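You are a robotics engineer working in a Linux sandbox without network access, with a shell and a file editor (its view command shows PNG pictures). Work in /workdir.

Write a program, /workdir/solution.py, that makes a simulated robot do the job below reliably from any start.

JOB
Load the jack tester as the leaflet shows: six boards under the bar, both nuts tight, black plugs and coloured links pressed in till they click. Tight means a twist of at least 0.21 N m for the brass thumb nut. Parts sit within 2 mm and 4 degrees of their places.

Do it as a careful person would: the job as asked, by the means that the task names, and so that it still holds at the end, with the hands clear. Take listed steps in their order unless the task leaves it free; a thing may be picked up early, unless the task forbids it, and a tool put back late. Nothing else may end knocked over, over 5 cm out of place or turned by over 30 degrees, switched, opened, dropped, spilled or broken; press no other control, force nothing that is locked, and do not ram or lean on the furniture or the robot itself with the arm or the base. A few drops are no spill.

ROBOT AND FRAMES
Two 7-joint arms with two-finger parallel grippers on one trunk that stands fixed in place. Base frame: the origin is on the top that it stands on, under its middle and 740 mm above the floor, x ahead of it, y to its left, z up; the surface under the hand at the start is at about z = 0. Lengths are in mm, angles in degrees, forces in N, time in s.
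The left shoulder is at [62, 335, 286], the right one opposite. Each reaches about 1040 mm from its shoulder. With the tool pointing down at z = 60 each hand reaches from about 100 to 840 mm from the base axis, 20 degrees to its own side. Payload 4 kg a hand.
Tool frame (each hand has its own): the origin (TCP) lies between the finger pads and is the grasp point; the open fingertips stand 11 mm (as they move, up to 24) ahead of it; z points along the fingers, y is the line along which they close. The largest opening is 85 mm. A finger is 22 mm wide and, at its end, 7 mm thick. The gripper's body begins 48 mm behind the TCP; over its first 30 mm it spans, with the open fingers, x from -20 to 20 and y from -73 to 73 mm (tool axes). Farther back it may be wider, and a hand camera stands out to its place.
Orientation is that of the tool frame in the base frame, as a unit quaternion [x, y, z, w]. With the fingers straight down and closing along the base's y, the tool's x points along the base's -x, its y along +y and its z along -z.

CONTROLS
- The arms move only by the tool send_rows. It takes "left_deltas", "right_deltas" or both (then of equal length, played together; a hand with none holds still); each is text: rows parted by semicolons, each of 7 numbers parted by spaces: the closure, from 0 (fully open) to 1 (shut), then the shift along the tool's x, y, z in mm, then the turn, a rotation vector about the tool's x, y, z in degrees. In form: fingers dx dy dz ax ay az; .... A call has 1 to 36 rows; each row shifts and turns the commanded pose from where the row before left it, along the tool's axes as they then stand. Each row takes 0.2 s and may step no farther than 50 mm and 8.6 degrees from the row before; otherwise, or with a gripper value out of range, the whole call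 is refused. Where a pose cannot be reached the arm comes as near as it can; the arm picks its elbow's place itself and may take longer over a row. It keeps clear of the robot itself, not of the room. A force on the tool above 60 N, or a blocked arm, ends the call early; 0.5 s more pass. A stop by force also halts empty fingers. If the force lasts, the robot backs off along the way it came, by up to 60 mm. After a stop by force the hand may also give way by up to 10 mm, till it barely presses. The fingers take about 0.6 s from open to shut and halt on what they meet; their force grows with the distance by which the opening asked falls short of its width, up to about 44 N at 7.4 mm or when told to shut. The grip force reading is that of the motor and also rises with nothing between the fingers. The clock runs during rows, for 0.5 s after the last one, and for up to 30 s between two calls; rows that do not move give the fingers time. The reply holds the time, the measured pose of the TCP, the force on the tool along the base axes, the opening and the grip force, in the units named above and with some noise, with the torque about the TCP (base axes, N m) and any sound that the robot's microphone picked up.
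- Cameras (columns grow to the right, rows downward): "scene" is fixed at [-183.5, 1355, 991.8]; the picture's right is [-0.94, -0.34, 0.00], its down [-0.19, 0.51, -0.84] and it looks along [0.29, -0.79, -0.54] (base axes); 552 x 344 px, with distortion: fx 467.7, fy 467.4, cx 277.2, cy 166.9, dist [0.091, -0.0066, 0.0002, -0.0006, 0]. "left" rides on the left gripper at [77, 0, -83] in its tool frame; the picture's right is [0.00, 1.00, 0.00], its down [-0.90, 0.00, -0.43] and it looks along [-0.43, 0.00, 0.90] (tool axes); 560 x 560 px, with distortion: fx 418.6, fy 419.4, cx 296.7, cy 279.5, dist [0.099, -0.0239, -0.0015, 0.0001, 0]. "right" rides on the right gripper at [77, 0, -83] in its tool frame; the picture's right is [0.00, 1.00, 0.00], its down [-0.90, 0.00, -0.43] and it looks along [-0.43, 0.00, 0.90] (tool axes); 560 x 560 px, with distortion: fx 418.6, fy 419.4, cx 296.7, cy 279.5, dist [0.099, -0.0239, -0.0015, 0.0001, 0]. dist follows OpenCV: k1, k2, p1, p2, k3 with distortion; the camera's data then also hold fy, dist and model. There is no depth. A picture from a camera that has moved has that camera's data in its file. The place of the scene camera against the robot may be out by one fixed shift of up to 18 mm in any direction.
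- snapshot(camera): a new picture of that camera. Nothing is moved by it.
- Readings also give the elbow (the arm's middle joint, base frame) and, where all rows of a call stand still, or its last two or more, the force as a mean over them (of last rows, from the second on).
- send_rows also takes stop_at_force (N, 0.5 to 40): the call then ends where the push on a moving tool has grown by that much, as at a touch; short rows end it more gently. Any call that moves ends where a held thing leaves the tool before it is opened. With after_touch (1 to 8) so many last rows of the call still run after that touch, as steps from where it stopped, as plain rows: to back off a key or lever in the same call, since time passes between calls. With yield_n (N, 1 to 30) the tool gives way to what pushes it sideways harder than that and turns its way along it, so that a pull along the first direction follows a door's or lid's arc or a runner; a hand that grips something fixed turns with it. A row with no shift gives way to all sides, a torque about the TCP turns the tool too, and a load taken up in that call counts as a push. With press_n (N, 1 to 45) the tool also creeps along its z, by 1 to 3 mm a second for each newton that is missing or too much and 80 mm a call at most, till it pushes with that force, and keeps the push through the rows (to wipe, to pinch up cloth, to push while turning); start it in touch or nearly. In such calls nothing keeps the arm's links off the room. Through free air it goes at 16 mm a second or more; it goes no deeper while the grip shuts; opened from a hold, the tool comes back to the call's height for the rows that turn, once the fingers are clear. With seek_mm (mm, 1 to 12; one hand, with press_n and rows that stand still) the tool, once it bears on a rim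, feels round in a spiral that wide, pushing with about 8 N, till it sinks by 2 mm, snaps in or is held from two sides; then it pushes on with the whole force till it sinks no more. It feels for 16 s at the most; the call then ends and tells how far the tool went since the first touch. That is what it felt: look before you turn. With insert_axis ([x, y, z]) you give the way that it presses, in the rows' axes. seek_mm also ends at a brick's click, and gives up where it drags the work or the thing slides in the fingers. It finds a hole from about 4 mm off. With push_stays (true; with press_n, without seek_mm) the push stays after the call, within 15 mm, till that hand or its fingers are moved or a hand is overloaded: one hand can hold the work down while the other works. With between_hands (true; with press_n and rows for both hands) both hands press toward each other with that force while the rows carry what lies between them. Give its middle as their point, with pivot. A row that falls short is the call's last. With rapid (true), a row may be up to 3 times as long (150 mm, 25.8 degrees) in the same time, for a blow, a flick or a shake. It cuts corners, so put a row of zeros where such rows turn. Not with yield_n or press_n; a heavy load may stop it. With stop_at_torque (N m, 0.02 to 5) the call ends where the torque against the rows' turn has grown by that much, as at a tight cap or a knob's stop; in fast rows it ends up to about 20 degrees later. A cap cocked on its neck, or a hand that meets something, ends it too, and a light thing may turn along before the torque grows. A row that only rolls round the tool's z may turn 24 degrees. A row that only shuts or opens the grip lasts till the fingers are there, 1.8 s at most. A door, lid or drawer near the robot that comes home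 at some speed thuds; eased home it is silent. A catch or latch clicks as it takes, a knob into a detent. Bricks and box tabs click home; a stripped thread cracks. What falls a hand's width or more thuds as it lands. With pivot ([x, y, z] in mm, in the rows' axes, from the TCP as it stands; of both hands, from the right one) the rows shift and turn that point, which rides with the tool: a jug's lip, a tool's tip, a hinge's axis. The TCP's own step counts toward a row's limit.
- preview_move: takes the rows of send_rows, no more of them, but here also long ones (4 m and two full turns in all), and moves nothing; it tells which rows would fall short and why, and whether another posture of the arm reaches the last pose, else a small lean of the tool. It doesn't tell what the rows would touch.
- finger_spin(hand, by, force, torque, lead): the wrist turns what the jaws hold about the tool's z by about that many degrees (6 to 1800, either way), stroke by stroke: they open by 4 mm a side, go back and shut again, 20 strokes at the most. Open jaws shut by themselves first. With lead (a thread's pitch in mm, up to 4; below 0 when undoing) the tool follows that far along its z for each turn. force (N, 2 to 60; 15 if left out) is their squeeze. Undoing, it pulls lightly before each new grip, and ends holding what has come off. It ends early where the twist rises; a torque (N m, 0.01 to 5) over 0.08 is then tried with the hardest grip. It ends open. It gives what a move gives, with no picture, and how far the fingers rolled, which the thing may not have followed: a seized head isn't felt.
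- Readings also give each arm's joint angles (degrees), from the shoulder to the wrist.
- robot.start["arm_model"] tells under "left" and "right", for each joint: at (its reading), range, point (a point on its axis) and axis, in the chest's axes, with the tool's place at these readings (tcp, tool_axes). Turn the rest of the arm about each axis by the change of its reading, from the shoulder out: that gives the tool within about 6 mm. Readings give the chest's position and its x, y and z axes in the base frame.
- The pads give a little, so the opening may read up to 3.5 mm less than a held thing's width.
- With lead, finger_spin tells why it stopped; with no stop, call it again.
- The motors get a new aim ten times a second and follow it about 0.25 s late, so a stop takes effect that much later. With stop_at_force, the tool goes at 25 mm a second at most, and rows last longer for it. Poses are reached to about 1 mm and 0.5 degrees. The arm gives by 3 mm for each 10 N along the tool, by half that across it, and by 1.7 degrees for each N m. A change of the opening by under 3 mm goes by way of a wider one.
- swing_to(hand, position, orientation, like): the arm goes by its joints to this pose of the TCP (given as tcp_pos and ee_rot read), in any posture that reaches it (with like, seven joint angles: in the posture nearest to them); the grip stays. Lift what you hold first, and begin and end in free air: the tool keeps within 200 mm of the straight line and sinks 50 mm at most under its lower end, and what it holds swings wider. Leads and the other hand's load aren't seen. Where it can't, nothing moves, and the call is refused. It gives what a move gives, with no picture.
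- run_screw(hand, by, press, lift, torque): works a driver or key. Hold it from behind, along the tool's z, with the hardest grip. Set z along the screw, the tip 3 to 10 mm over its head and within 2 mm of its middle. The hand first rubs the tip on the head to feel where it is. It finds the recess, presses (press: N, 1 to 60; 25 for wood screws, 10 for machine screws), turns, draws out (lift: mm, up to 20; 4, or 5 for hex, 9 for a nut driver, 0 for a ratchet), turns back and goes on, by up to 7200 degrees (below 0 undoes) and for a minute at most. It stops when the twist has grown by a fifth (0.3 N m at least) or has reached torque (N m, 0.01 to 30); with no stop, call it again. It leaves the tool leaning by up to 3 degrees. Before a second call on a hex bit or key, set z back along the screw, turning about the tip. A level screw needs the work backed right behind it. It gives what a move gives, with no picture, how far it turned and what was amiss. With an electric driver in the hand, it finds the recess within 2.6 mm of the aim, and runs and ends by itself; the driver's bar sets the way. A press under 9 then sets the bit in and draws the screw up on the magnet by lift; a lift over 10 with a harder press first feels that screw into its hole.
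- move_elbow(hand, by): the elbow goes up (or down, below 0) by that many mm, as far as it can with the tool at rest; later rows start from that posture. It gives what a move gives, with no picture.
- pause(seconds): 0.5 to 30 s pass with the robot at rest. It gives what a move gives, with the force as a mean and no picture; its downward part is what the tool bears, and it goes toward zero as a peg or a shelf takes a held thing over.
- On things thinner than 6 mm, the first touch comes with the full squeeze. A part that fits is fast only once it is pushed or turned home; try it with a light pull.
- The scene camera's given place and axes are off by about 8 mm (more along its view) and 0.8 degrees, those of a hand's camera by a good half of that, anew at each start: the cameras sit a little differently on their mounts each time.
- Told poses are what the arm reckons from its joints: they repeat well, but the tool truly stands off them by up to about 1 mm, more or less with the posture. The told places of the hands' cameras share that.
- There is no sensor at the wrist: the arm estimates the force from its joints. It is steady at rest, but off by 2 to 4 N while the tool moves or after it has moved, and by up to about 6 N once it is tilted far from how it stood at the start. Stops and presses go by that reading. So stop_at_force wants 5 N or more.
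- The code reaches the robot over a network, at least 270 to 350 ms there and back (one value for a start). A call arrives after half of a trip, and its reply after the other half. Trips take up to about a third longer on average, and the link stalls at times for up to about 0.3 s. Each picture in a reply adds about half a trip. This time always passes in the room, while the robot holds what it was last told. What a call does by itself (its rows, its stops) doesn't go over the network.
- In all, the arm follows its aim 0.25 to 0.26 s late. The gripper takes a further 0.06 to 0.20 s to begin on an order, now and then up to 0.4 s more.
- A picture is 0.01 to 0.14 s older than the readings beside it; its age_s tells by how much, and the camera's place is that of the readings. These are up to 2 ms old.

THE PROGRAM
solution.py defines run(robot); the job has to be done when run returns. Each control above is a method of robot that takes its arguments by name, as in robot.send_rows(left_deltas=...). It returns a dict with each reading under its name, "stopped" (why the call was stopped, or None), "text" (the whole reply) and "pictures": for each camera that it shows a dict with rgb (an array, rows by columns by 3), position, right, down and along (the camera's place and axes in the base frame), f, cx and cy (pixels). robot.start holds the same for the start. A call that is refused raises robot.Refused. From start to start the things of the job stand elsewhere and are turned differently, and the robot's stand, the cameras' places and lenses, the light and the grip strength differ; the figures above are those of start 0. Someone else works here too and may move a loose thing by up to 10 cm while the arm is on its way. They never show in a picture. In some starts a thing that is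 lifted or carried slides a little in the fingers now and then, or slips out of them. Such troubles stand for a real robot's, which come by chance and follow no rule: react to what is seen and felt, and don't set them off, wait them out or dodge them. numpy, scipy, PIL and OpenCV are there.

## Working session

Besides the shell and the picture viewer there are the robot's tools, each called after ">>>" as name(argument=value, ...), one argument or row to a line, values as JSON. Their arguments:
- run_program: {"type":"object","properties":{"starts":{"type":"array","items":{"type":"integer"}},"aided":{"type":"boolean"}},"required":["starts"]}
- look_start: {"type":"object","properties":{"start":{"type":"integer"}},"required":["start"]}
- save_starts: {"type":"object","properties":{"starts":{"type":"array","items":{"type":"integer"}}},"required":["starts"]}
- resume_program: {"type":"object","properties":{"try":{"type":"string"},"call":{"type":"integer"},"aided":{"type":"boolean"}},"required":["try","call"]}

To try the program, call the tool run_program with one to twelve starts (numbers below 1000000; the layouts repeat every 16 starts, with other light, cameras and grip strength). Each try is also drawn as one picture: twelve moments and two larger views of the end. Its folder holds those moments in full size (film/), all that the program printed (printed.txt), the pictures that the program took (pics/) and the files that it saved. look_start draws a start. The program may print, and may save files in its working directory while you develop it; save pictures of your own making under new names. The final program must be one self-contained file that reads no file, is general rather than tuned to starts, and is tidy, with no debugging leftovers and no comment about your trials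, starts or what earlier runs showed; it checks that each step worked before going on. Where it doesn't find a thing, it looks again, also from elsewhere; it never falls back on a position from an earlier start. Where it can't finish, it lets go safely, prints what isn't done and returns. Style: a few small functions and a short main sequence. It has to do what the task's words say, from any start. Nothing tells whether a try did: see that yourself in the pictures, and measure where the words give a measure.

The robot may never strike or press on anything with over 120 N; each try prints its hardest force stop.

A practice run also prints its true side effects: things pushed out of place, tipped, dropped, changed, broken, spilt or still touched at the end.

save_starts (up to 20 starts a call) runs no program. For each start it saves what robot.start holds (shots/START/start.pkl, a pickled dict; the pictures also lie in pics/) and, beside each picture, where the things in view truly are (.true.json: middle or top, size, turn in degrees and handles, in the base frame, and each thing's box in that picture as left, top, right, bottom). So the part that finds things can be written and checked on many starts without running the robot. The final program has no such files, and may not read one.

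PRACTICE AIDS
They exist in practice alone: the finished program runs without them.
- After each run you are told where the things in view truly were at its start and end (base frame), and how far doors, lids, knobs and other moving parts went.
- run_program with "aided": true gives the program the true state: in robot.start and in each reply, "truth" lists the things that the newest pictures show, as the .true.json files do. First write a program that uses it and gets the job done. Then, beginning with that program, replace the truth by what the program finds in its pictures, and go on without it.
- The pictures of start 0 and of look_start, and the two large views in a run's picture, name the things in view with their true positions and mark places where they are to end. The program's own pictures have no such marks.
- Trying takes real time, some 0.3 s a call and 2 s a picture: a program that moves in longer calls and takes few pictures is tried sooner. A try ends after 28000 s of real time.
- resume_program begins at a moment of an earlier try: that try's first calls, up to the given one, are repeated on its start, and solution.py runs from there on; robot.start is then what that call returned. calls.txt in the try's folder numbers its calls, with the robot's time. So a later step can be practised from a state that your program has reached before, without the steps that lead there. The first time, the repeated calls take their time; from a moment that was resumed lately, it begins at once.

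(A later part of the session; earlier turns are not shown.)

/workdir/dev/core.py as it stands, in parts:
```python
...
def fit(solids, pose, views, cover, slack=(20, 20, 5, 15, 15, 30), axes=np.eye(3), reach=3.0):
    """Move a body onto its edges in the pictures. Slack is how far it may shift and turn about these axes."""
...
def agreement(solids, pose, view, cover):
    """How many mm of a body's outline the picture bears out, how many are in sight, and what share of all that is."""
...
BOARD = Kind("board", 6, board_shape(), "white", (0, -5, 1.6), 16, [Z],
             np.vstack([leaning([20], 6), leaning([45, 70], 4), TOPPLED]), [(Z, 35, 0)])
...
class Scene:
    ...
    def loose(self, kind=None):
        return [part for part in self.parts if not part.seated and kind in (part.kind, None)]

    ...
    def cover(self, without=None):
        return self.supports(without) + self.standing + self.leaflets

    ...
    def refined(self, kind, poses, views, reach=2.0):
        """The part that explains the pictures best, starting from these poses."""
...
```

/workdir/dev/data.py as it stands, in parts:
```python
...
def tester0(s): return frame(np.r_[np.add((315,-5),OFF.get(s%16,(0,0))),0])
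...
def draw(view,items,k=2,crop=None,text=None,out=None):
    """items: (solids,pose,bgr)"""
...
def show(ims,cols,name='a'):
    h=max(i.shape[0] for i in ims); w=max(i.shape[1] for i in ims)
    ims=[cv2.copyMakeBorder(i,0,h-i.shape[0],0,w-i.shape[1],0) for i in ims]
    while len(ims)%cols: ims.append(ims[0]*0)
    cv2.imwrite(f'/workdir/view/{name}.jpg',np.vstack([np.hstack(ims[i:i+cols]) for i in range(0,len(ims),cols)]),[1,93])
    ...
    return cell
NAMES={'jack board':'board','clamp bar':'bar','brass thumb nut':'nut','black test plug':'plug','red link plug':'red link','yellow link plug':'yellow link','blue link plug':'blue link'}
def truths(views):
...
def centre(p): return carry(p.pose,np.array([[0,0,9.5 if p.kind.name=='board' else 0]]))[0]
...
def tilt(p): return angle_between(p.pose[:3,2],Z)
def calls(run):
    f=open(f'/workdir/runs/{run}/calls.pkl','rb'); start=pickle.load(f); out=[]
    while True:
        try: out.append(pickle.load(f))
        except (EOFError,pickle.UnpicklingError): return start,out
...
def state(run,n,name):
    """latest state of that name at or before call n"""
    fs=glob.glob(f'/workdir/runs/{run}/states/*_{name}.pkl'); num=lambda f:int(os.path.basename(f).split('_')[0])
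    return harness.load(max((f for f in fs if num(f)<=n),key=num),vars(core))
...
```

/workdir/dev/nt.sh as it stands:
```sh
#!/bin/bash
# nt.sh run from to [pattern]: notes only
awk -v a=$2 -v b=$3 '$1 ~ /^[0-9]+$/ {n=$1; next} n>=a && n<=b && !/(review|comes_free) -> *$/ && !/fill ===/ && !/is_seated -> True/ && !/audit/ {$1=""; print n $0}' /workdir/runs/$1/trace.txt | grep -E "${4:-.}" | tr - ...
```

View /workdir/view/a.jpg

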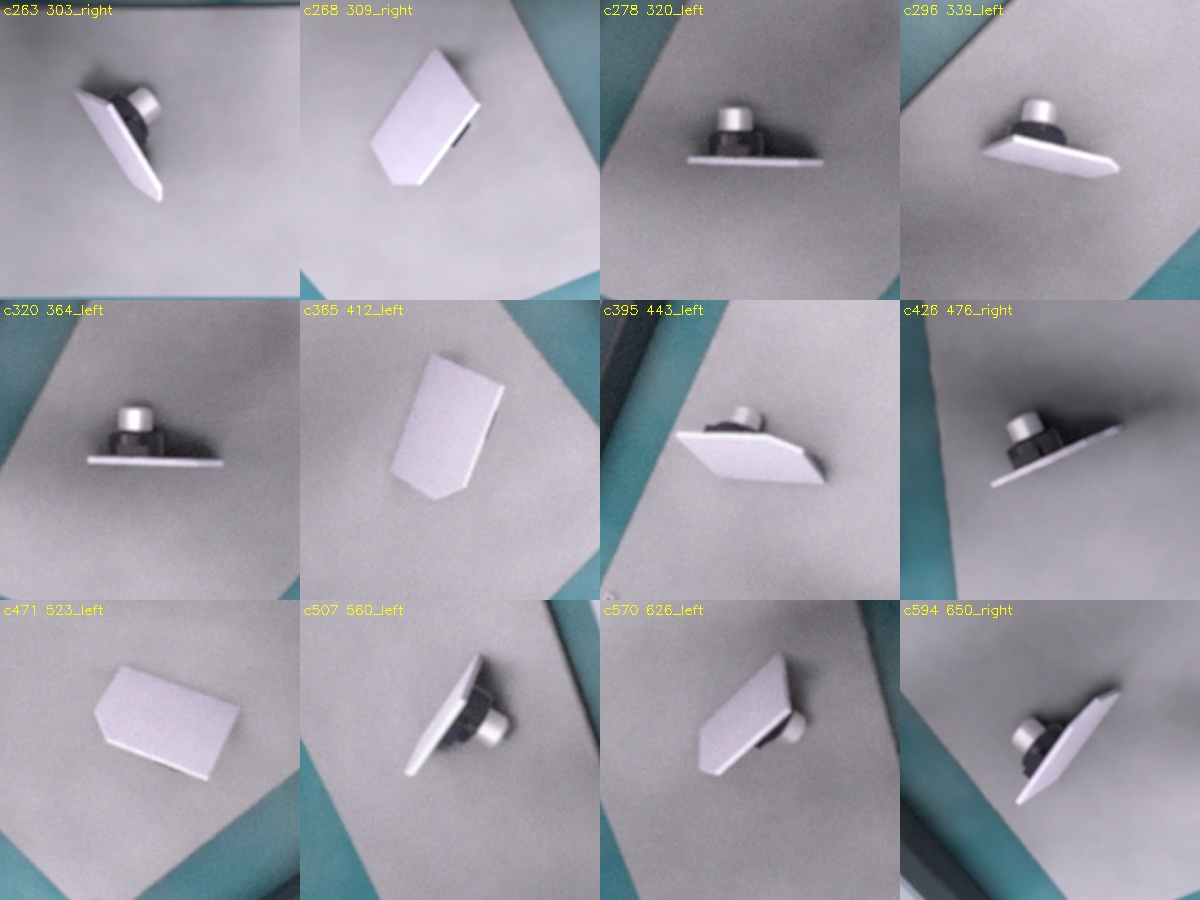

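```bash
cd /workdir/dev && ./nt.sh 040_start215 1180 1300 . 170 | head -30; echo; ./nt.sh 040_start225 50 520 'INJECT|PRINT|take |review|hunt' 200 | head -60
```

```text
1188 INJECT yellow link [424.9 -70.8 83.9]
1191 PRINT Trying again: the yellow link slipped out of the fingers.
1198 review -> -yellowlink[110,-66,77]t2s0.00 +yellowlink[88,-109,17]t90s0.83
1198 take yellowlink[88,-109,17]t90s0.83
1198 PRINT Trying again: there is no room to grip the yellow link.
1202 shove yellowlink[88,-110,16]t89s0.93
1202 shove -> False yellowlink[88,-110,16]t89s0.93
1202 take yellowlink[88,-110,16]t89s0.93
1202 PRINT Trying again: there is no room to grip the yellow link.
1206 shove yellowlink[88,-109,17]t91s0.96
1206 shove -> False yellowlink[88,-109,17]t91s0.96
1206 take yellowlink[88,-109,17]t91s0.96
1206 PRINT Trying again: there is no room to grip the yellow link.
1226 shove yellowlink[88,-110,16]t90s0.95
1226 shove -> False yellowlink[88,-110,16]t90s0.95
1226 take yellowlink[88,-110,16]t90s0.95
1226 PRINT Trying again: there is no room to grip the yellow link.
1249 shove yellowlink[88,-109,16]t91s0.97
1249 shove -> False yellowlink[88,-109,16]t91s0.97
1249 take yellowlink[88,-109,16]t91s0.97
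1249 PRINT Trying again: there is no room to grip the yellow link.
1269 shove yellowlink[88,-110,16]t90s0.96
1269 shove -> False yellowlink[88,-110,16]t90s0.96
1269 take yellowlink[88,-110,16]t90s0.96
1269 PRINT Trying again: there is no room to grip the yellow link.
1289 shove yellowlink[88,-109,17]t91s0.96
1289 shove -> False yellowlink[88,-109,17]t91s0.96
1289 take yellowlink[88,-109,17]t91s0.96
1289 PRINT Trying again: there is no room to grip the yellow link.

53 INJECT board [284. 95.5 66.6]
56 PRINT Trying again: the board slipped out of the fingers.
64 review -> -board[-26,100,65]t0s0.00 +board[-26,100,37]t0s0.75
70 take board[-143,110,1]t0s0.85
102 take board[158,273,1]t1s0.73
141 take board[164,205,1]t1s0.82
166 take board[115,391,0]t0s0.87
203 review -> +board[-57,276,6]t0s0.88
207 take board[-57,275,6]t0s0.86
220 PRINT Trying again: the fingers did not get the board.
230 review -> -board[-57,275,6]t0s0.00 +board[28,266,7]t1s0.80
234 PRINT Trying again: no board is where one was expected.
238 take board[28,266,6]t0s0.84
246 INJECT board [354.1 32.2 91.2]
249 PRINT Trying again: the board slipped out of the fingers.
261 review -> -plug[180,-75,7]t79s0.67 -board[44,35,90]t0s0.00
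265 review -> +plug[179,-74,9]t79s0.69
265 PRINT Trying again: no board is where one was expected.
275 review -> +board[-66,109,23]t129s0.64
283 review -> -plug[179,-74,9]t79s0.69
283 PRINT Trying again: no board is where one was expected.
299 review -> +board[105,66,20]t107s0.86
303 review -> -board[105,66,20]t107s0.00
307 review -> +plug[179,-72,11]t90s0.65
307 PRINT Trying again: no board is where one was expected.
362 review -> +board[-47,-156,22]t128s0.57
370 review -> -nut[-132,-324,15]t6s0.53 +nut[-133,-325,8]t0s0.91
370 PRINT Trying again: no board is where one was expected.
378 review -> +board[-65,-83,23]t130s0.53
382 review -> -board[-65,-83,23]t130s0.00
386 review -> -plug[179,-75,9]t78s0.75
386 PRINT Trying again: no board is where one was expected.
398 review -> -nut[-147,-126,7]t0s0.64
407 review -> +board[97,-298,3]t119s0.65
411 review -> -board[97,-298,3]t119s0.00
415 PRINT Trying again: no board is where one was expected.
428 review -> +board[30,-535,1]t135s0.73
432 review -> -board[30,-535,1]t135s0.00
436 PRINT Trying again: no board is where one was expected.
457 review -> +board[110,61,14]t111s0.59
461 review -> -board[110,61,14]t111s0.00
465 review -> +plug[179,-74,8]t78s0.78
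465 PRINT Trying again: no board is where one was expected.
489 review -> +board[-35,31,46]t114s0.54
493 review -> -plug[179,-74,8]t78s0.78 -board[-35,31,46]t114s0.00
497 review -> +nut[-147,-126,8]t0s0.52 +plug[119,109,23]t47s0.55
497 PRINT Trying again: no board is where one was expected.
```

```bash
cd /workdir/dev && ./nt.sh 040_start237 50 620 'INJECT|PRINT|take |review|hunt' 200 | head -70; cat endtruth.py; cat hooks.py
```

```text
60 INJECT board [284.6 494.9 73.4]
63 PRINT Trying again: the board slipped out of the fingers.
70 review -> -board[-25,100,72]t0s0.00 +board[-18,101,40]t0s0.89
70 take board[-18,101,40]t0s0.89
101 take board[46,286,8]t0s0.83
130 take board[10,419,1]t1s0.86
163 take board[-232,272,1]t0s0.91
177 INJECT board [283.3 430.9 105. ]
180 PRINT Trying again: the board slipped out of the fingers.
188 review -> -board[-27,36,104]t0s0.00
193 PRINT Trying again: no board is where one was expected.
198 take board[-52,327,5]t10s0.88
227 take board[-94,152,1]t0s0.84
270 review -> +board[-66,77,24]t130s0.56
274 take board[-65,77,24]t133s0.59
274 PRINT Trying again: there is no room to grip the board.
282 PRINT Trying again: no board is where one was expected.
364 review -> +board[96,-233,8]t130s0.66
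368 take board[95,-234,5]t131s0.62
385 review -> -board[95,-234,5]t131s0.00
389 PRINT Trying again: no board is where one was expected.
394 review -> -nut[-123,-275,8]t0s0.71 +board[-65,-123,26]t130s0.58
399 take board[-65,-123,25]t129s0.60
422 take board[-65,-123,27]t128s0.65
422 PRINT Trying again: there is no room to grip the board.
426 review -> -board[-65,-123,27]t128s0.00
434 review -> +nut[-125,-275,7]t0s0.84
434 PRINT Trying again: no board is where one was expected.
455 review -> +board[96,-225,6]t132s0.79
459 review -> -board[96,-225,6]t132s0.00
463 review -> +board[-36,-153,51]t144s0.57
463 PRINT Trying again: no board is where one was expected.
467 review -> -board[-36,-153,51]t144s0.00
471 PRINT Trying again: no board is where one was expected.
512 review -> -bar[141,1,21]t0s0.54 +bar[141,-5,21]t0s0.77
605 review -> +board[-75,-292,18]t126s0.52
609 review -> -board[-75,-292,18]t126s0.00
613 PRINT Trying again: no board is where one was expected.
"""truth of the last pictures of aided harness runs, against the seats"""
from data import *
for d in sorted(glob.glob(f'/workdir/runs/{sys.argv[1]}_*')):
    run=os.path.basename(d); s=int(run[9:]); _,cs=calls(run)
    T=[t for n,k,r in [c for c in cs if c[0]=='snapshot'][-3:] for t in r['truth'] if t['name'] in NAMES]; worst=0; miss=[]
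    for seat in sum(leaflet_steps(tester0(s)),[]):
        t,e=match(Part(seat.kind,seat.poses[0]),T)
        if e>2: miss.append((seat.kind.name,round(e,1)))
        else: worst=max(worst,e)
    print(s,f'worst {worst:.1f}',miss,'snaps',sum(1 for c in cs if isinstance(c[2],dict) and c[2].get('heard')=='snap'),{c[2].get('heard') for c in cs if isinstance(c[2],dict)}-{None,'snap'})
wrap(None,'fill',lambda cell,seat:f"=== {seat.kind.name} y={(seat.poses[0]-cell.tester)[1,3]:.0f}")
wrap(None,'survey',None,lambda res,b,cell,*a:' '.join(desc(cell,p) for p in cell.loose()))
wrap('Scene','find_parts')
wrap('Scene','review',lambda cell,*a:list(cell.parts),lambda res,b,cell,*a:' '.join(['-'+desc(cell,p) for p in b if not any(q.kind is p.kind and norm(q.middle-p.middle)<6 for q in cell.parts)]+['+'+desc(cell,p) for p in cell.parts if not any(q.kind is p.kind and norm(q.middle-p.middle)<6 for q in b)]))
wrap(None,'take',lambda cell,part,seat:desc(cell,part))
wrap(None,'take_hold',lambda cell,g:f"{g.arm.side} w{g.hold.width} gap{g.gap:.0f} cost{g.cost:.1f} tilt{angle_between(g.tool[:3,2],-Z):.0f} skew{vec(g.askew)[[3,5]]} at{g.tool[:3,3]}",keep=False)
wrap(None,'lay_down',lambda cell,arm,seat:'')
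wrap(None,'put_in')
wrap(None,'do_step')
wrap(None,'audit',lambda *a:'')
wrap(None,'measure_load',lambda cell,arm,views:arm.load.in_hand,lambda res,b,cell,arm,views:f"{arm.load.part.kind.name} lean{angle_between(arm.tool[:3,2],-Z):.0f} nv{len(views)} s{res.score:.2f} {off(b,inv(arm.tool)@res.pose)}")
wrap(None,'lower',None,lambda res,b,arm,goal:f"{off(goal,arm.load.part.pose)}",keep=False)
for _n in ('set_in','click_in'): wrap(None,_n,None,lambda res,b,arm,goal:f"{res} {off(goal,arm.load.part.pose)}",keep=False)
wrap('Seat','misfit',None,None,keep=False)
wrap(None,'is_seated',None,lambda res,*a:res)
wrap(None,'shove',lambda cell,part:desc(cell,part),lambda res,b,cell,part:f'{res} {desc(cell,part)}')
wrap(None,'comes_free',None,lambda res,b,arm,f:f'{f} {res}' if f<20 or not res else '',keep=False)
```

```bash
cd /workdir/dev && ls ../runs/040_start237 ../runs/040_start237/film; cat > t_x.py <<'E'
from data import *
for run,nm,a,b in (('040_start237','jack board',176,700),('040_start225','jack board',245,700),('040_start215','yellow link plug',1188,1300)):
    _,cs=calls(run); n=0; seen={}
    for name,k,r in cs:
        if isinstance(r,str): continue
        n+=1
        if name=='snapshot' and a<=n<=b:
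            for t in r['truth']:
                if t['name']==nm: seen.setdefault(tuple(np.round(np.subtract(t['centre'],tester0(int(run[9:]))[:3,3])/3)*3),[]).append(n)
    print(run)
    for k,v in seen.items(): print('  ',np.array(k),len(v),v[:10])
E
python3 t_x.py
```

```text
../runs/040_start237:
calls.pkl
calls.txt
film
film.png
pics
printed.txt
raw
solution.py
states
trace.txt

../runs/040_start237/film:
00_0s.png
01_58s.png
02_136s.png
03_202s.png
04_320s.png
05_494s.png
06_762s.png
07_1006s.png
08_1247s.png
09_1460s.png
10_1803s.png
11_2222s.png
040_start237
   [-21.  48.  48.] 196 [185, 188, 190, 193, 196, 198, 212, 216, 222, 223]
   [-27.  60.  45.] 196 [185, 188, 190, 193, 196, 198, 212, 216, 222, 223]
   [-93. 153.   9.] 12 [185, 188, 190, 193, 196, 198, 212, 216, 222, 223]
   [-27.  21.  45.] 196 [185, 188, 190, 193, 196, 198, 212, 216, 222, 223]
   [-51. 330.  15.] 6 [185, 188, 190, 193, 196, 198]
   [-27.  99.  45.] 196 [185, 188, 190, 193, 196, 198, 212, 216, 222, 223]
   [-27. -21.  75.] 2 [212, 216]
   [-27. -21.  45.] 188 [222, 223, 225, 227, 244, 247, 257, 258, 260, 262]
   [-27. -60.  75.] 2 [244, 247]
   [-27. -60.  45.] 182 [257, 258, 260, 262, 264, 266, 268, 270, 272, 274]
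040_start225
   [-27.  21.  45.] 204 [254, 261, 263, 265, 267, 271, 273, 275, 277, 279]
   [117.  66.  12.] 204 [254, 261, 263, 265, 267, 271, 273, 275, 277, 279]
   [-27. -60.  45.] 204 [254, 261, 263, 265, 267, 271, 273, 275, 277, 279]
   [-27.  60.  45.] 204 [254, 261, 263, 265, 267, 271, 273, 275, 277, 279]
   [-27.  99.  45.] 204 [254, 261, 263, 265, 267, 271, 273, 275, 277, 279]
   [-27. -18.  45.] 204 [254, 261, 263, 265, 267, 271, 273, 275, 277, 279]
040_start215
   [  87. -108.   15.] 49 [1196, 1198, 1200, 1202, 1204, 1206, 1208, 1210, 1212, 1214]
```

```bash
cd /workdir/dev && S=300 FAR=330 python3 crop.py 040_start237 294 443 48 50 180 700 8 && cp ../view/a.jpg ../view/b.jpg && S=300 FAR=330 python3 crop.py 040_start225 432 61 12 50 250 700 8 && cp ../view/a.jpg ../view/c.jpg && S=300 python3 crop.py 040_start215 402 -113 15 50 1190 1300 4 && python3 -c "
import cv2,numpy as np
cv2.imwrite('/workdir/view/a.jpg',np.vstack([cv2.imread(f'/workdir/view/{n}.jpg') for n in 'bca']))"
```

```text
334 334
21
306 306
25
373 373
15
```

View /workdir/view/a.jpg

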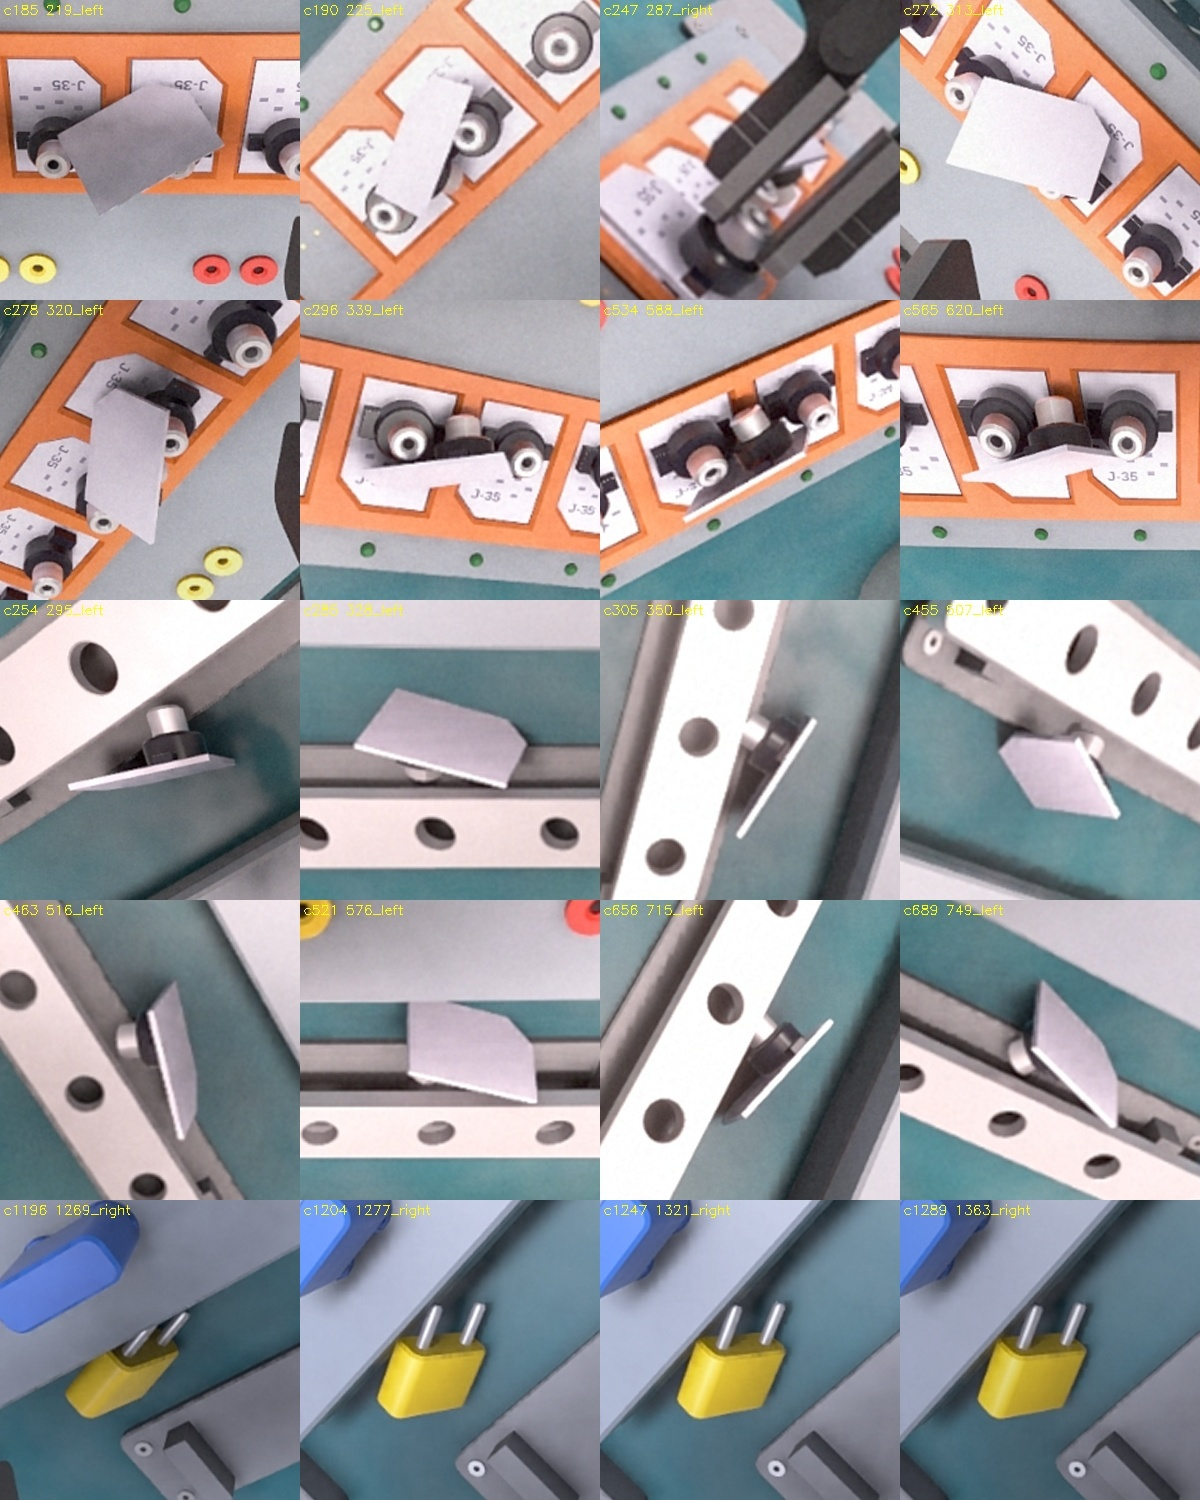

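```bash
cd /workdir/dev && cat ed.py; cat src/40_view.py src/45_fit.py; sed -n 1,140p src/30_arm.py | grep -n "def \|^class " ; grep -n "def hand_clearance" -A22 src/30_arm.py; grep -n "def hand_balls" -B2 -A22 src/30_arm.py; grep -n "def tip_reach" -A5 src/30_arm.py
```

```text
import glob
def sub(n,a,b,count=1):
    p=glob.glob(f'/workdir/dev/src/{n}*.py')[0]; s=open(p).read()
    assert a in s,(n,a); assert count!=1 or s.count(a)==1,(n,a,s.count(a))
    open(p,'w').write(s.replace(a,b))
def cut(n,a,b,new):
    """replace from a up to (not including) b; b=None: to the end"""
    p=glob.glob(f'/workdir/dev/src/{n}*.py')[0]; s=open(p).read()
    i=s.index(a); j=len(s) if b is None else s.index(b,i+1)
    open(p,'w').write(s[:i]+new+s[j:])
# ---------------------------------------------------------------- pictures

ANY = (-9, 9)
PALETTE = {  # the mix of red, green and blue that it stands out by; ranges of redness, blueness and brightness
    "white": ((1.8, 0, 0), (-0.12, 0.1), (-0.15, 0.1), (0.25, 9)),
    "paper": ((1, 0, 0), (-0.02, 0.15), (-0.25, -0.07), (-0.4, 9)),
    "steel": ((0.7, 0.3, 0.5), (-0.15, 0.1), (-0.15, 0.1), (-0.3, 9)),
    "pin": ((1, 0, 0), (-0.25, 0.3), (-0.9, 0.1), (-0.9, 9)),
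    "black": ((0, -0.5, -0.5), (-0.36, 0.2), (-0.2, 0.2), (-9, -0.35)),
    "hole": ((-1, 0, 0), ANY, ANY, (-9, 0)),
    "brass": ((1, 0, -1), (-0.1, 0.35), (-1.1, -0.2), ANY),
    "yellow": ((1, 0, -1), (-0.1, 0.25), (-9, -0.2), ANY),
    "orange": ((0, 0, -1), (0.15, 0.9), (-9, -0.15), ANY),
    "red": ((1, -1, 0), (0.4, 9), (-0.2, 0.15), ANY),
    "blue": ((0, -1.5, 1.5), ANY, (0.28, 9), ANY)}
COLOURS = list(PALETTE)
CHANNELS = np.array([entry[0] for entry in PALETTE.values()], np.float32)
RANGES = np.array([entry[1:] for entry in PALETTE.values()], np.float32)


def ramp(value, low, high):
    return np.clip((value - low) / (high - low), 0, 1)


class View:
    """A hand camera's picture, with where it was taken from."""

    def __init__(self, picture, tool, arm, gap, blockers):
        self.rgb, self.arm = cv2.GaussianBlur(picture["rgb"], (0, 0), 0.6), arm
        self.brightness = float(np.percentile(self.rgb[::4, ::4, 1], 55))
        self.matrix = np.array([[picture["f"], 0, picture["cx"]],
                                [0, picture.get("fy", picture["f"]), picture["cy"]], [0, 0, 1]])
        self.lens = np.array(picture.get("dist", np.zeros(5)), float)
        axes = np.array([picture["right"], picture["down"], picture["along"]]).T
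        self.told = frame(tool[:3, 3], Rotation.from_matrix(axes @ CAMERA[:3, :3].T).as_rotvec(degrees=True))
        self.blockers = blockers + placed(finger_solids(round(gap)), self.tool)

    @property
    def tool(self):
        return self.arm.correction @ self.told

    @property
    def camera(self):
        return self.tool @ self.arm.mount

    @property
    def eye(self):
        return self.camera[:3, 3]

    def project(self, points, pose=np.eye(4)):
        """The pixels of points that are given in the frame `pose`."""
        x, y, depth = np.moveaxis(carry((inv(self.camera) @ pose).astype(points.dtype), points), -1, 0)
        x, y = x / np.maximum(depth, 5), y / np.maximum(depth, 5)
        k1, k2, p1, p2, k3 = self.lens.tolist()
        (fx, _, cx), (_, fy, cy), _ = self.matrix.tolist()
        r2 = np.minimum(x * x + y * y, 1.3)
        swell = 1 + r2 * (k1 + r2 * (k2 + r2 * k3)) + 2 * (p1 * y + p2 * x)
        return np.stack([(x * swell + p2 * r2) * fx + cx, (y * swell + p1 * r2) * fy + cy], -1)

    def on_level(self, pixels, height):
        """The points at a height that these pixels show."""
        flat = cv2.undistortPoints(np.reshape(pixels, (-1, 1, 2)).astype(float), self.matrix, self.lens)[:, 0]
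        return self.slid(carry(self.camera, np.c_[flat, np.ones(len(flat))]), height)

    def slid(self, points, height):
        """Points moved along their lines of sight to a height."""
        eye = self.eye
        return eye + (points - eye) * ((height - eye[2]) / np.minimum(points[..., 2] - eye[2], -0.02))[..., None]

    def shows(self, points, cover=()):
        """Which points are in the picture and not behind anything."""
        pixels = self.project(points)
        framed = ((pixels >= 3) & (pixels < np.array(self.rgb.shape[1::-1]) - 3)).all(-1)
        return framed & ~hidden(self.eye, points, self.blockers + list(cover))

    def scale(self, point):
        """Pixels per mm at a point."""
        camera = self.camera
        return self.matrix[0, 0] / max((point - camera[:3, 3]) @ camera[:3, 2], 20)

    def merit(self, point):
        """How well the picture can show a point: near is good, and from straight above there is glare."""
        return self.scale(point) * (0.5 + ramp(angle_between(self.eye - point, Z), 10, 25))

    def sample(self, pixels):
        """The colours at these pixels, without the camera's cast."""
        flat = pixels.reshape(-1, pixels.shape[-2], 2).astype(np.float32)
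        values = cv2.remap(self.rgb, flat, None, cv2.INTER_LINEAR, borderValue=(0, 255, 0))
        return values.reshape(pixels.shape[:-1] + (3,)) * self.arm.gains

    def likeness(self, samples, colours):
        """How well samples fit colours of the palette, from 0 to 1."""
        red, green, blue = np.moveaxis(np.log(samples + 6), -1, 0)
        traits = red - green, blue - green, green - float(np.log(self.brightness + 6))
        off = np.float32(0)
        for n, (trait, soft) in enumerate(zip(traits, (0.15, 0.13, 0.45))):
            off = np.maximum(off, np.maximum(RANGES[:, n, 0][colours] - trait, trait - RANGES[:, n, 1][colours]) / soft)
        return 1 - np.minimum(off, 1)
# ---------------------------------------------------------------- fitting shapes to pictures

def rim(solid, eye, spacing):
    """Points on the outline of one solid as the eye sees it, and the outward normals there."""
    rays = solid.points - eye
    ahead = unit(rays.mean(0))
    across = np.linalg.svd(ahead[None])[2][1:]
    loop = cv2.convexHull((rays @ across.T / (rays @ ahead)[:, None]).astype(np.float32), returnPoints=False)[:, 0]
    corners, sides = rays[loop], rays[np.roll(loop, -1)] - rays[loop]
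    normals = np.cross(sides, unit(corners + sides / 2))
    run = np.r_[0, np.cumsum(norm(normals, axis=1))]
    count = max(6, round(run[-1] / spacing))
    share, n = np.modf(np.interp((np.arange(count) + 0.5) * run[-1] / count, run, np.arange(len(run))))
    n = n.astype(int)
    return eye + corners[n] + share[:, None] * sides[n], unit(normals[n]) * -np.sign(normals[n] @ ahead)[:, None]


def outline(solids, eye, spacing, margin=0.6):
    """Points, outward normals and inner colours of the colour borders that the eye sees on a body."""
    rims = {n: rim(solid, eye, spacing) for n, solid in enumerate(solids) if solid.colour}
    points, normals = (np.vstack(arrays) for arrays in zip(*rims.values()))
    owners = np.repeat(list(rims), [len(points) for points, _ in rims.values()])
    hits = first_hits(eye, np.vstack([points + step * normals for step in (-margin, 0.05, margin)]), solids)
    inner, beside, outer = np.where(np.isfinite(hits.min(1)), hits.argmin(1), -1).reshape(3, -1)
    colours = np.array([COLOURS.index(solid.colour) if solid.colour else -1 for solid in solids] + [-1])
    keep = (inner == owners) & (colours[beside] != colours[owners]) & (colours[outer] != colours[owners])
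    return points[keep], normals[keep], colours[owners[keep]]


def spacing_for(solids):
    return 0.5 + norm(solids[0].high - solids[0].low) / 60


def seen_outline(view, solids, pose, cover):
    """The part of a body's outline that the picture shows, and its share of the whole."""
    points, normals, colours = outline(solids, carry(inv(pose), view.eye[None])[0], spacing_for(solids))
    keep = view.shows(carry(pose, np.vstack([points + normals, points - normals])), cover).reshape(2, -1).all(0)
    return points[keep], normals[keep], colours[keep], keep.sum() / max(len(keep), 1)


def find_edges(view, points, normals, colours, reach):
    """How far along each normal the picture shows that colour's border, and how clearly (0 to 1)."""
    pixels = view.project(points)
    across = view.project(points + normals) - pixels
    scale = norm(across, axis=1)
    steps = np.arange(-2 * reach - 3, 2 * reach + 4) / 2
    profile = view.sample(pixels[:, None] + steps[:, None] * unit(across)[:, None])
    signal = np.einsum("nsc,nc->ns", profile, CHANNELS[colours])
    drop, steps = signal[:, :-4] - signal[:, 4:], steps[3:-3]
    drop = np.where(colours[:, None] == COLOURS.index("pin"), np.abs(drop), drop)  # metal may look light or dark
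    before, here, after = drop[:, :-2], drop[:, 1:-1], drop[:, 2:]
    strength = here / (profile[:, 3:-3].mean(-1) + 15) * ((here >= before) & (here > after))
    pick = np.arange(len(points)), (np.sqrt(np.maximum(strength - 0.05, 0)) * np.exp(-0.7 * (steps / reach) ** 2)).argmax(1)
    fine = 0.25 * (after - before)[pick] / np.maximum((2 * here - before - after)[pick], 1e-6)
    return (steps[pick[1]] + fine.clip(-0.25, 0.25)), scale, ramp(strength[pick], 0.05, 0.2)


def levers(points, normals, origin):
    """How far points move along their normals for each mm of shift and each degree of turn about the origin."""
    return np.c_[normals, np.radians(np.cross(points - origin, normals))]


def edge_equations(view, border, pose, reach):
    """Weighted points, normals and misses of an outline against the picture."""
    points, normals = carry(pose, border[0]), border[1] @ pose[:3, :3].T
    miss, scale, clarity = find_edges(view, points, normals, border[2], reach)
    weight = np.sqrt(clarity / (1 + (miss / (0.25 * reach)) ** 2))
    return points, normals * (scale * weight)[:, None], miss * weight


def calibrate(arm, views, tester):
    """Fit the camera's mount to the nest and the open fingers; returns where this arm finds the tester."""
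    nest, pads, start = nest_shape(), pad_shape(), tester
    for reach in (30, 30, 20, 12, 8, 6, 5, 5, 3, 3, 2, 2):
        slack = np.array([30, 30, 0.01 if reach > 3 else 1, 0.03, 0.03, 5, 4, 4, 6, 0.4, 0.4, 0.4])
        rows = [np.diag(1 / slack)]
        misses = [np.concatenate(offset(tester, start) + offset(np.eye(4), inv(arm.mount) @ CAMERA)) / slack]
        for view, on_bench in product(views, (1, 0) if reach < 6 else (1,)):
            border = seen_outline(view, nest, tester, []) if on_bench else outline(pads, arm.mount[:3, 3], 1)
            points, normals, miss = edge_equations(view, border, tester if on_bench else view.tool, reach)
            local = carry(inv(view.camera), points), normals @ view.camera[:3, :3]
            trust = 0.25 if on_bench else 1
            rows.append(trust * np.c_[on_bench * levers(points, normals, tester[:3, 3]), -levers(*local, 0)])
            misses.append(trust * miss)
        step = np.linalg.lstsq(np.vstack(rows), np.concatenate(misses), rcond=None)[0]
        tester, arm.mount = moved(tester, step[:3], step[3:6]), arm.mount @ frame(step[6:9], step[9:])
    spots = carry(tester, lattice((15, 30), (-100, 100), (DECK, DECK), 5))
    deck = np.vstack([view.sample(view.project(spots))[view.shows(spots)] for view in views])
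    deck = deck[deck[:, 1] <= np.median(deck[:, 1])]
    arm.gains = (arm.gains * DECK_TINT / np.median(deck / deck[:, 1:2], 0)).astype(np.float32)
    return tester


def fit(solids, pose, views, cover, slack=(20, 20, 5, 15, 15, 30), axes=np.eye(3), reach=3.0):
    """Move a body onto its edges in the pictures. Slack is how far it may shift and turn about these axes."""
    start, stiffness = pose, np.kron(np.eye(2), axes.T) / np.array(slack)[:, None]
    scales = [view.scale(pose[:3, 3]) for view in views]
    for n, span in enumerate((reach, reach, reach / 2, 1, 0.7)):
        if n % 2 == 0:
            borders = [seen_outline(view, solids, pose, cover) for view in views]
        rows, misses = [stiffness], [stiffness @ np.concatenate(offset(pose, start))]
        for view, scale, border in zip(views, scales, borders):
            if len(border[0]):
                points, normals, miss = edge_equations(view, border, pose, max(2, round(span * scale)))
                rows.append(0.5 * min(scales) / scale * levers(points, normals, pose[:3, 3]))
                misses.append(0.5 * min(scales) / scale * miss)
        step = np.linalg.lstsq(np.vstack(rows), np.concatenate(misses), rcond=None)[0]
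        pose = moved(pose, step[:3], step[3:])
    return pose


def agreement(solids, pose, view, cover):
    """How many mm of a body's outline the picture bears out, how many are in sight, and what share of all that is."""
    points, normals, colours, visible = seen_outline(view, solids, pose, cover)
    if not len(points):
        return 0.0, 0.0, 0.0
    points, normals = carry(pose, points), normals @ pose[:3, :3].T
    miss, scale, clarity = find_edges(view, points, normals, colours, max(2, round(view.scale(pose[:3, 3]))))
    close = ramp(np.abs(miss) / np.maximum(1, 0.5 * scale), 2, 0.6)
    like = view.likeness(view.sample(view.project(points - 1.3 * normals)), colours)
    return np.sum(clarity * close * like) * spacing_for(solids), len(points) * spacing_for(solids), visible
9:def tip_reach(gap):
14:def closure(gap):
18:def finger_boxes(gap):
28:def pad_shape():
35:def finger_solids(gap):
43:def hand_balls(gap):
56:def hand_clearance(tools, gap, solids, enough=20.0):
61:def plane_turn(angle, i, j):
70:def roll_and_bend(roll, bend):
74:class Chain:
78:    def __init__(self, model, chest):
91:    def forward(self, joints):
103:    def inverse(self, tool, swivel=SWIVELS, flip=FLIPS):
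124:    def like(self, joints, tool):
129:    def strain(self, joints):
136:    def stroke_strain(self, start, end):
56:def hand_clearance(tools, gap, solids, enough=20.0):
57-    points, radii = hand_balls(round(gap))
58-    return clearance(carry(tools, points), solids, radii, enough)
59-
60-
61-def plane_turn(angle, i, j):
62-    """Rotation matrices that turn axis i toward axis j by angles in radians."""
63-    R = np.tile(np.eye(3), np.shape(angle) + (1, 1))
64-    R[..., i, i] = R[..., j, j] = np.cos(angle)
65-    R[..., j, i] = np.sin(angle)
66-    R[..., i, j] = -R[..., j, i]
67-    return R
68-
69-
70-def roll_and_bend(roll, bend):
71-    return plane_turn(roll, 0, 1) @ plane_turn(bend, 2, 0)
72-
73-
74-class Chain:
75-    """Kinematics of one arm, whose joints roll and bend in turn."""
76-    RADII = np.array([52, 52, 52, 55, 48, 46, 46, 48, 45, 44])
77-
78-    def __init__(self, model, chest):
41-
42-@lru_cache(maxsize=None)
43:def hand_balls(gap):
44-    """Middles and radii of balls that cover the gripper and its camera."""
45-    fingers = np.vstack([lattice(*ranges, step) for ranges, step in zip(finger_boxes(gap), 2 * (4.5, 6.5, 13, 13))])
46-    groups = [(fingers, 0),
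47-              (lattice((-9, 9), (-56 - gap / 10, 56 + gap / 10), (-80, -59), 19), 13),
48-              (lattice((72, 91), (-7, 7), (-106, -91), 20), 13),
49-              (lattice((-48, -38), (-14, 14), (-110, -91), 20), 13),
50-              (lattice((50, 72), (-36, 36), (-156, -154), 24), 20),
51-              (np.outer((-118, -145, -175), Z), 43)]
52-    return (np.vstack([points for points, _ in groups]),
53-            np.concatenate([np.full(len(points), float(radius)) for points, radius in groups]))
54-
55-
56-def hand_clearance(tools, gap, solids, enough=20.0):
57-    points, radii = hand_balls(round(gap))
58-    return clearance(carry(tools, points), solids, radii, enough)
59-
60-
61-def plane_turn(angle, i, j):
62-    """Rotation matrices that turn axis i toward axis j by angles in radians."""
63-    R = np.tile(np.eye(3), np.shape(angle) + (1, 1))
64-    R[..., i, i] = R[..., j, j] = np.cos(angle)
65-    R[..., j, i] = np.sin(angle)
9:def tip_reach(gap):
10-    """How far the fingertips stand ahead of the TCP at an opening."""
11-    return np.sqrt(57.15 ** 2 - (gap / 2 - 6) ** 2) - 32.9
12-
13-
14-def closure(gap):
```

```bash
cd /workdir/dev && sed -n '/^class Arm/,$p' src/30_arm.py
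```

```text
class Arm:
    """One arm with its gripper and camera."""

    def __init__(self, robot, side, readings):
        self.robot, self.side, self.readings = robot, side, readings
        self.chain = Chain(robot.start["arm_model"][side], robot.start["chest position"])
        x, y, z = self.chain.shoulder
        self.column = [post(x, y, 48, (0, 170)), box((x - 58, x), (y - 25, y + 25), (0, 100)),
                       capsule((x, y, 220), (x, y, z), 66)]
        self.parked = np.array([np.sign(y) * 80, -3, 0, 112, 0, 71, 0]) * self.chain.signs
        self.mount, self.correction, self.gains = CAMERA, np.eye(4), np.float32((0.97, 1, 0.92))
        self.fingers = 0.0
        self.load, self.sounds, self.trail = None, [], []

    def read(self, name):
        return np.array(self.readings[f"{self.side}_{name}"], float)

    @property
    def tool(self):
        return self.correction @ self.told

    @property
    def told(self):
        return frame(self.read("tcp_pos"), Rotation.from_quat(self.read("ee_rot")).as_rotvec(degrees=True))

    @property
    def joints(self):
        return self.read("joint angles")

    @property
    def gap(self):
        return float(np.clip(self.read("finger_gap"), 0, OPEN))

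    def solids(self, joints):
        tool, elbow, wrist = self.chain.forward(joints)
        return [capsule(self.chain.shoulder, elbow, 58), capsule(elbow, wrist, 56),
                capsule(wrist, tool[:3, 3] - 100 * tool[:3, 2], 48),
                box((-58, 102), (-48, 48), (-170, -80)).at(tool), box((-21, 21), (-75, 75), (-95, 25)).at(tool)]

    def silhouette(self):
        return self.solids(self.joints)[:-1] + placed(finger_solids(round(self.gap)), self.tool)

    def room(self, joints, gap, solids, enough=25.0):
        """The clearance of the arm, its hand and its load in each posture."""
        tools = self.chain.forward(joints)[0]
        gaps = np.minimum(hand_clearance(tools, gap, solids, enough),
                          clearance(self.chain.balls(joints), solids, Chain.RADII, enough))
        if self.load:
            points = carry(tools @ self.load.in_hand, self.load.part.kind.points)
            gaps = np.minimum(gaps, clearance(points, solids, 0, enough))
        return gaps

    def call(self, control, **arguments):
        try:
            reply = getattr(self.robot, control)(**arguments)
        except self.robot.Refused as refusal:
            raise NoWay(f"{control} was refused: {refusal}") from refusal
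        self.readings.update(reply)
        self.sounds += [reply["heard"]] if reply.get("heard") else []
        if self.load:
            part, width = self.load.part, self.load.hold.width
            part.pose = self.tool @ self.load.in_hand
            if self.gap < min(width - 4, 9):
                self.load = None
                raise Setback(f"the {part.kind.name} slipped out of the fingers")
        return reply

    def play(self, rows, **options):
        for first in range(0, len(rows), 36):
            text = "; ".join(" ".join(f"{value:.4f}" for value in row) for row in rows[first:first + 36])
            reply = self.call("send_rows", **{f"{self.side}_deltas": text}, **options)
            if reply["stopped"]:
                break
        return reply

    def still(self, count):
        return np.tile([self.fingers, 0, 0, 0, 0, 0, 0], (count, 1))

    def glide(self, *goals, step=30.0, settle=1, **options):
        """Go straight from frame to frame."""
        starts = (self.tool,) + goals[:-1]
        rows = [rows_along(straight(a, b, step), self.fingers) for a, b in zip(starts, goals)]
        return self.play(np.vstack(rows + [self.still(settle)]), **options)

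    def shift(self, by, **options):
        return self.glide(moved(self.tool, by), **options)

    def press(self, way, force, rows, **options):
        return self.play(self.still(rows), press_n=force, insert_axis=(way @ self.tool[:3, :3]).tolist(), **options)

    def line_up(self, goal):
        """Come as near to a frame close by as the play in the joints allows."""
        for gain in (1, 0.7, 0.6, 0.5, 0.5):
            shift, turn = offset(self.tool, goal)
            if norm(shift * (1, 1, 0.4)) < 0.35 and norm(turn) < 0.4:
                break
            self.glide(moved(self.tool, gain * shift, gain * turn), step=12, settle=2)

    def set_gap(self, gap):
        self.fingers = closure(gap)
        return self.play(self.still(1))

    def is_at(self, tool, within=6.0):
        shift, turn = offset(self.tool, tool)
        return norm(shift) < within and norm(turn) < 2.5

    def swing(self, start, goal):
        """Go from one posture to another with all joints turning evenly, in halves if it cannot be done at once."""
        change, tool, reply = np.abs(goal - start), self.chain.forward(goal)[0], None
        if change[:6].max() < 15 and change[6] < 60:
            reply = self.glide(tool, step=20)
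        elif change[0] < 70 and change[:6].max() < 110:
            with suppress(NoWay):
                reply = self.call("swing_to", hand=self.side, position=tool[:3, 3].tolist(), like=goal.tolist(),
                                  orientation=Rotation.from_matrix(tool[:3, :3]).as_quat().tolist())
        if reply is None:
            self.swing(start, (start + goal) / 2)
            self.swing((start + goal) / 2, goal)
        elif reply["stopped"]:
            raise Setback(f"the {self.side} arm was stopped: {reply['stopped']}")
        elif not self.is_at(tool):
            raise NoWay(f"the {self.side} arm fell short")
```

```bash
cd /workdir/dev && cat > t_x.py <<'E'
from data import *
def desc(cell,p): return f"{p.kind.name}{(p.pose[:3,3]-cell.tester[:3,3]).round()}t{tilt(p):.0f}s{p.score:.2f}e{p.evidence:.0f}" if p else None
print([os.path.basename(f) for f in sorted(glob.glob('/workdir/runs/040_start225/states/*review*'),key=lambda f:int(os.path.basename(f).split('_')[0]))][:60])
a=state('040_start225',303,'review'); cell,views=a[0],a[1]
p=cell.loose(BOARD)[0]; print(desc(cell,p), centre(p)-cell.tester[:3,3])
ims=[]
r=cell.refined(BOARD,[p.pose],views,3); print(desc(cell,r))
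pose=fit(BOARD.shape,p.pose,views,cell.cover(),(20,20,10,15,15,30),reach=3)
for v in views:
    print(agreement(BOARD.shape,p.pose,v,cell.cover()),agreement(BOARD.shape,pose,v,cell.cover()),v.brightness)
    ims.append(draw(v,[(BOARD.shape,p.pose,(0,0,255)),(BOARD.shape,pose,(0,255,0))],3,(p.middle,40),out=400))
b=state('040_start225',299,'review')
for v in b[1]: ims.append(draw(v,[(BOARD.shape,p.pose,(0,0,255))],3,(p.middle,40),out=400))
show(ims,4)
E
python3 t_x.py
```

```text
['44_review.pkl', '64_review.pkl', '70_review.pkl', '102_review.pkl', '141_review.pkl', '166_review.pkl', '203_review.pkl', '207_review.pkl', '230_review.pkl', '234_review.pkl', '238_review.pkl', '261_review.pkl', '265_review.pkl', '271_review.pkl', '275_review.pkl', '279_review.pkl', '283_review.pkl', '287_review.pkl', '291_review.pkl', '295_review.pkl', '299_review.pkl', '303_review.pkl', '307_review.pkl', '312_review.pkl', '316_review.pkl', '320_review.pkl', '326_review.pkl', '331_review.pkl', '335_review.pkl', '339_review.pkl', '343_review.pkl', '348_review.pkl', '353_review.pkl', '358_review.pkl', '362_review.pkl', '366_review.pkl', '370_review.pkl', '374_review.pkl', '378_review.pkl', '382_review.pkl', '386_review.pkl', '392_review.pkl', '398_review.pkl', '403_review.pkl', '407_review.pkl', '411_review.pkl', '415_review.pkl', '420_review.pkl', '424_review.pkl', '428_review.pkl', '432_review.pkl', '436_review.pkl', '440_review.pkl', '444_review.pkl', '448_review.pkl', '452_review.pkl', '457_review.pkl', '461_review.pkl', '465_review.pkl', '469_review.pkl']
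board[105.  66.  20.]t107s0.00e-inf [113.61  63.07  17.24]
None
(np.float64(5.283396946389939), np.float64(147.11476233242524), np.float64(1.0)) (np.float64(62.05155847641426), np.float64(158.21776326317433), np.float64(1.0)) 131.0
(np.float64(4.62916790531905), np.float64(159.60563837951796), np.float64(1.0)) (np.float64(65.64789697425581), np.float64(155.44201303048706), np.float64(1.0)) 143.0
```

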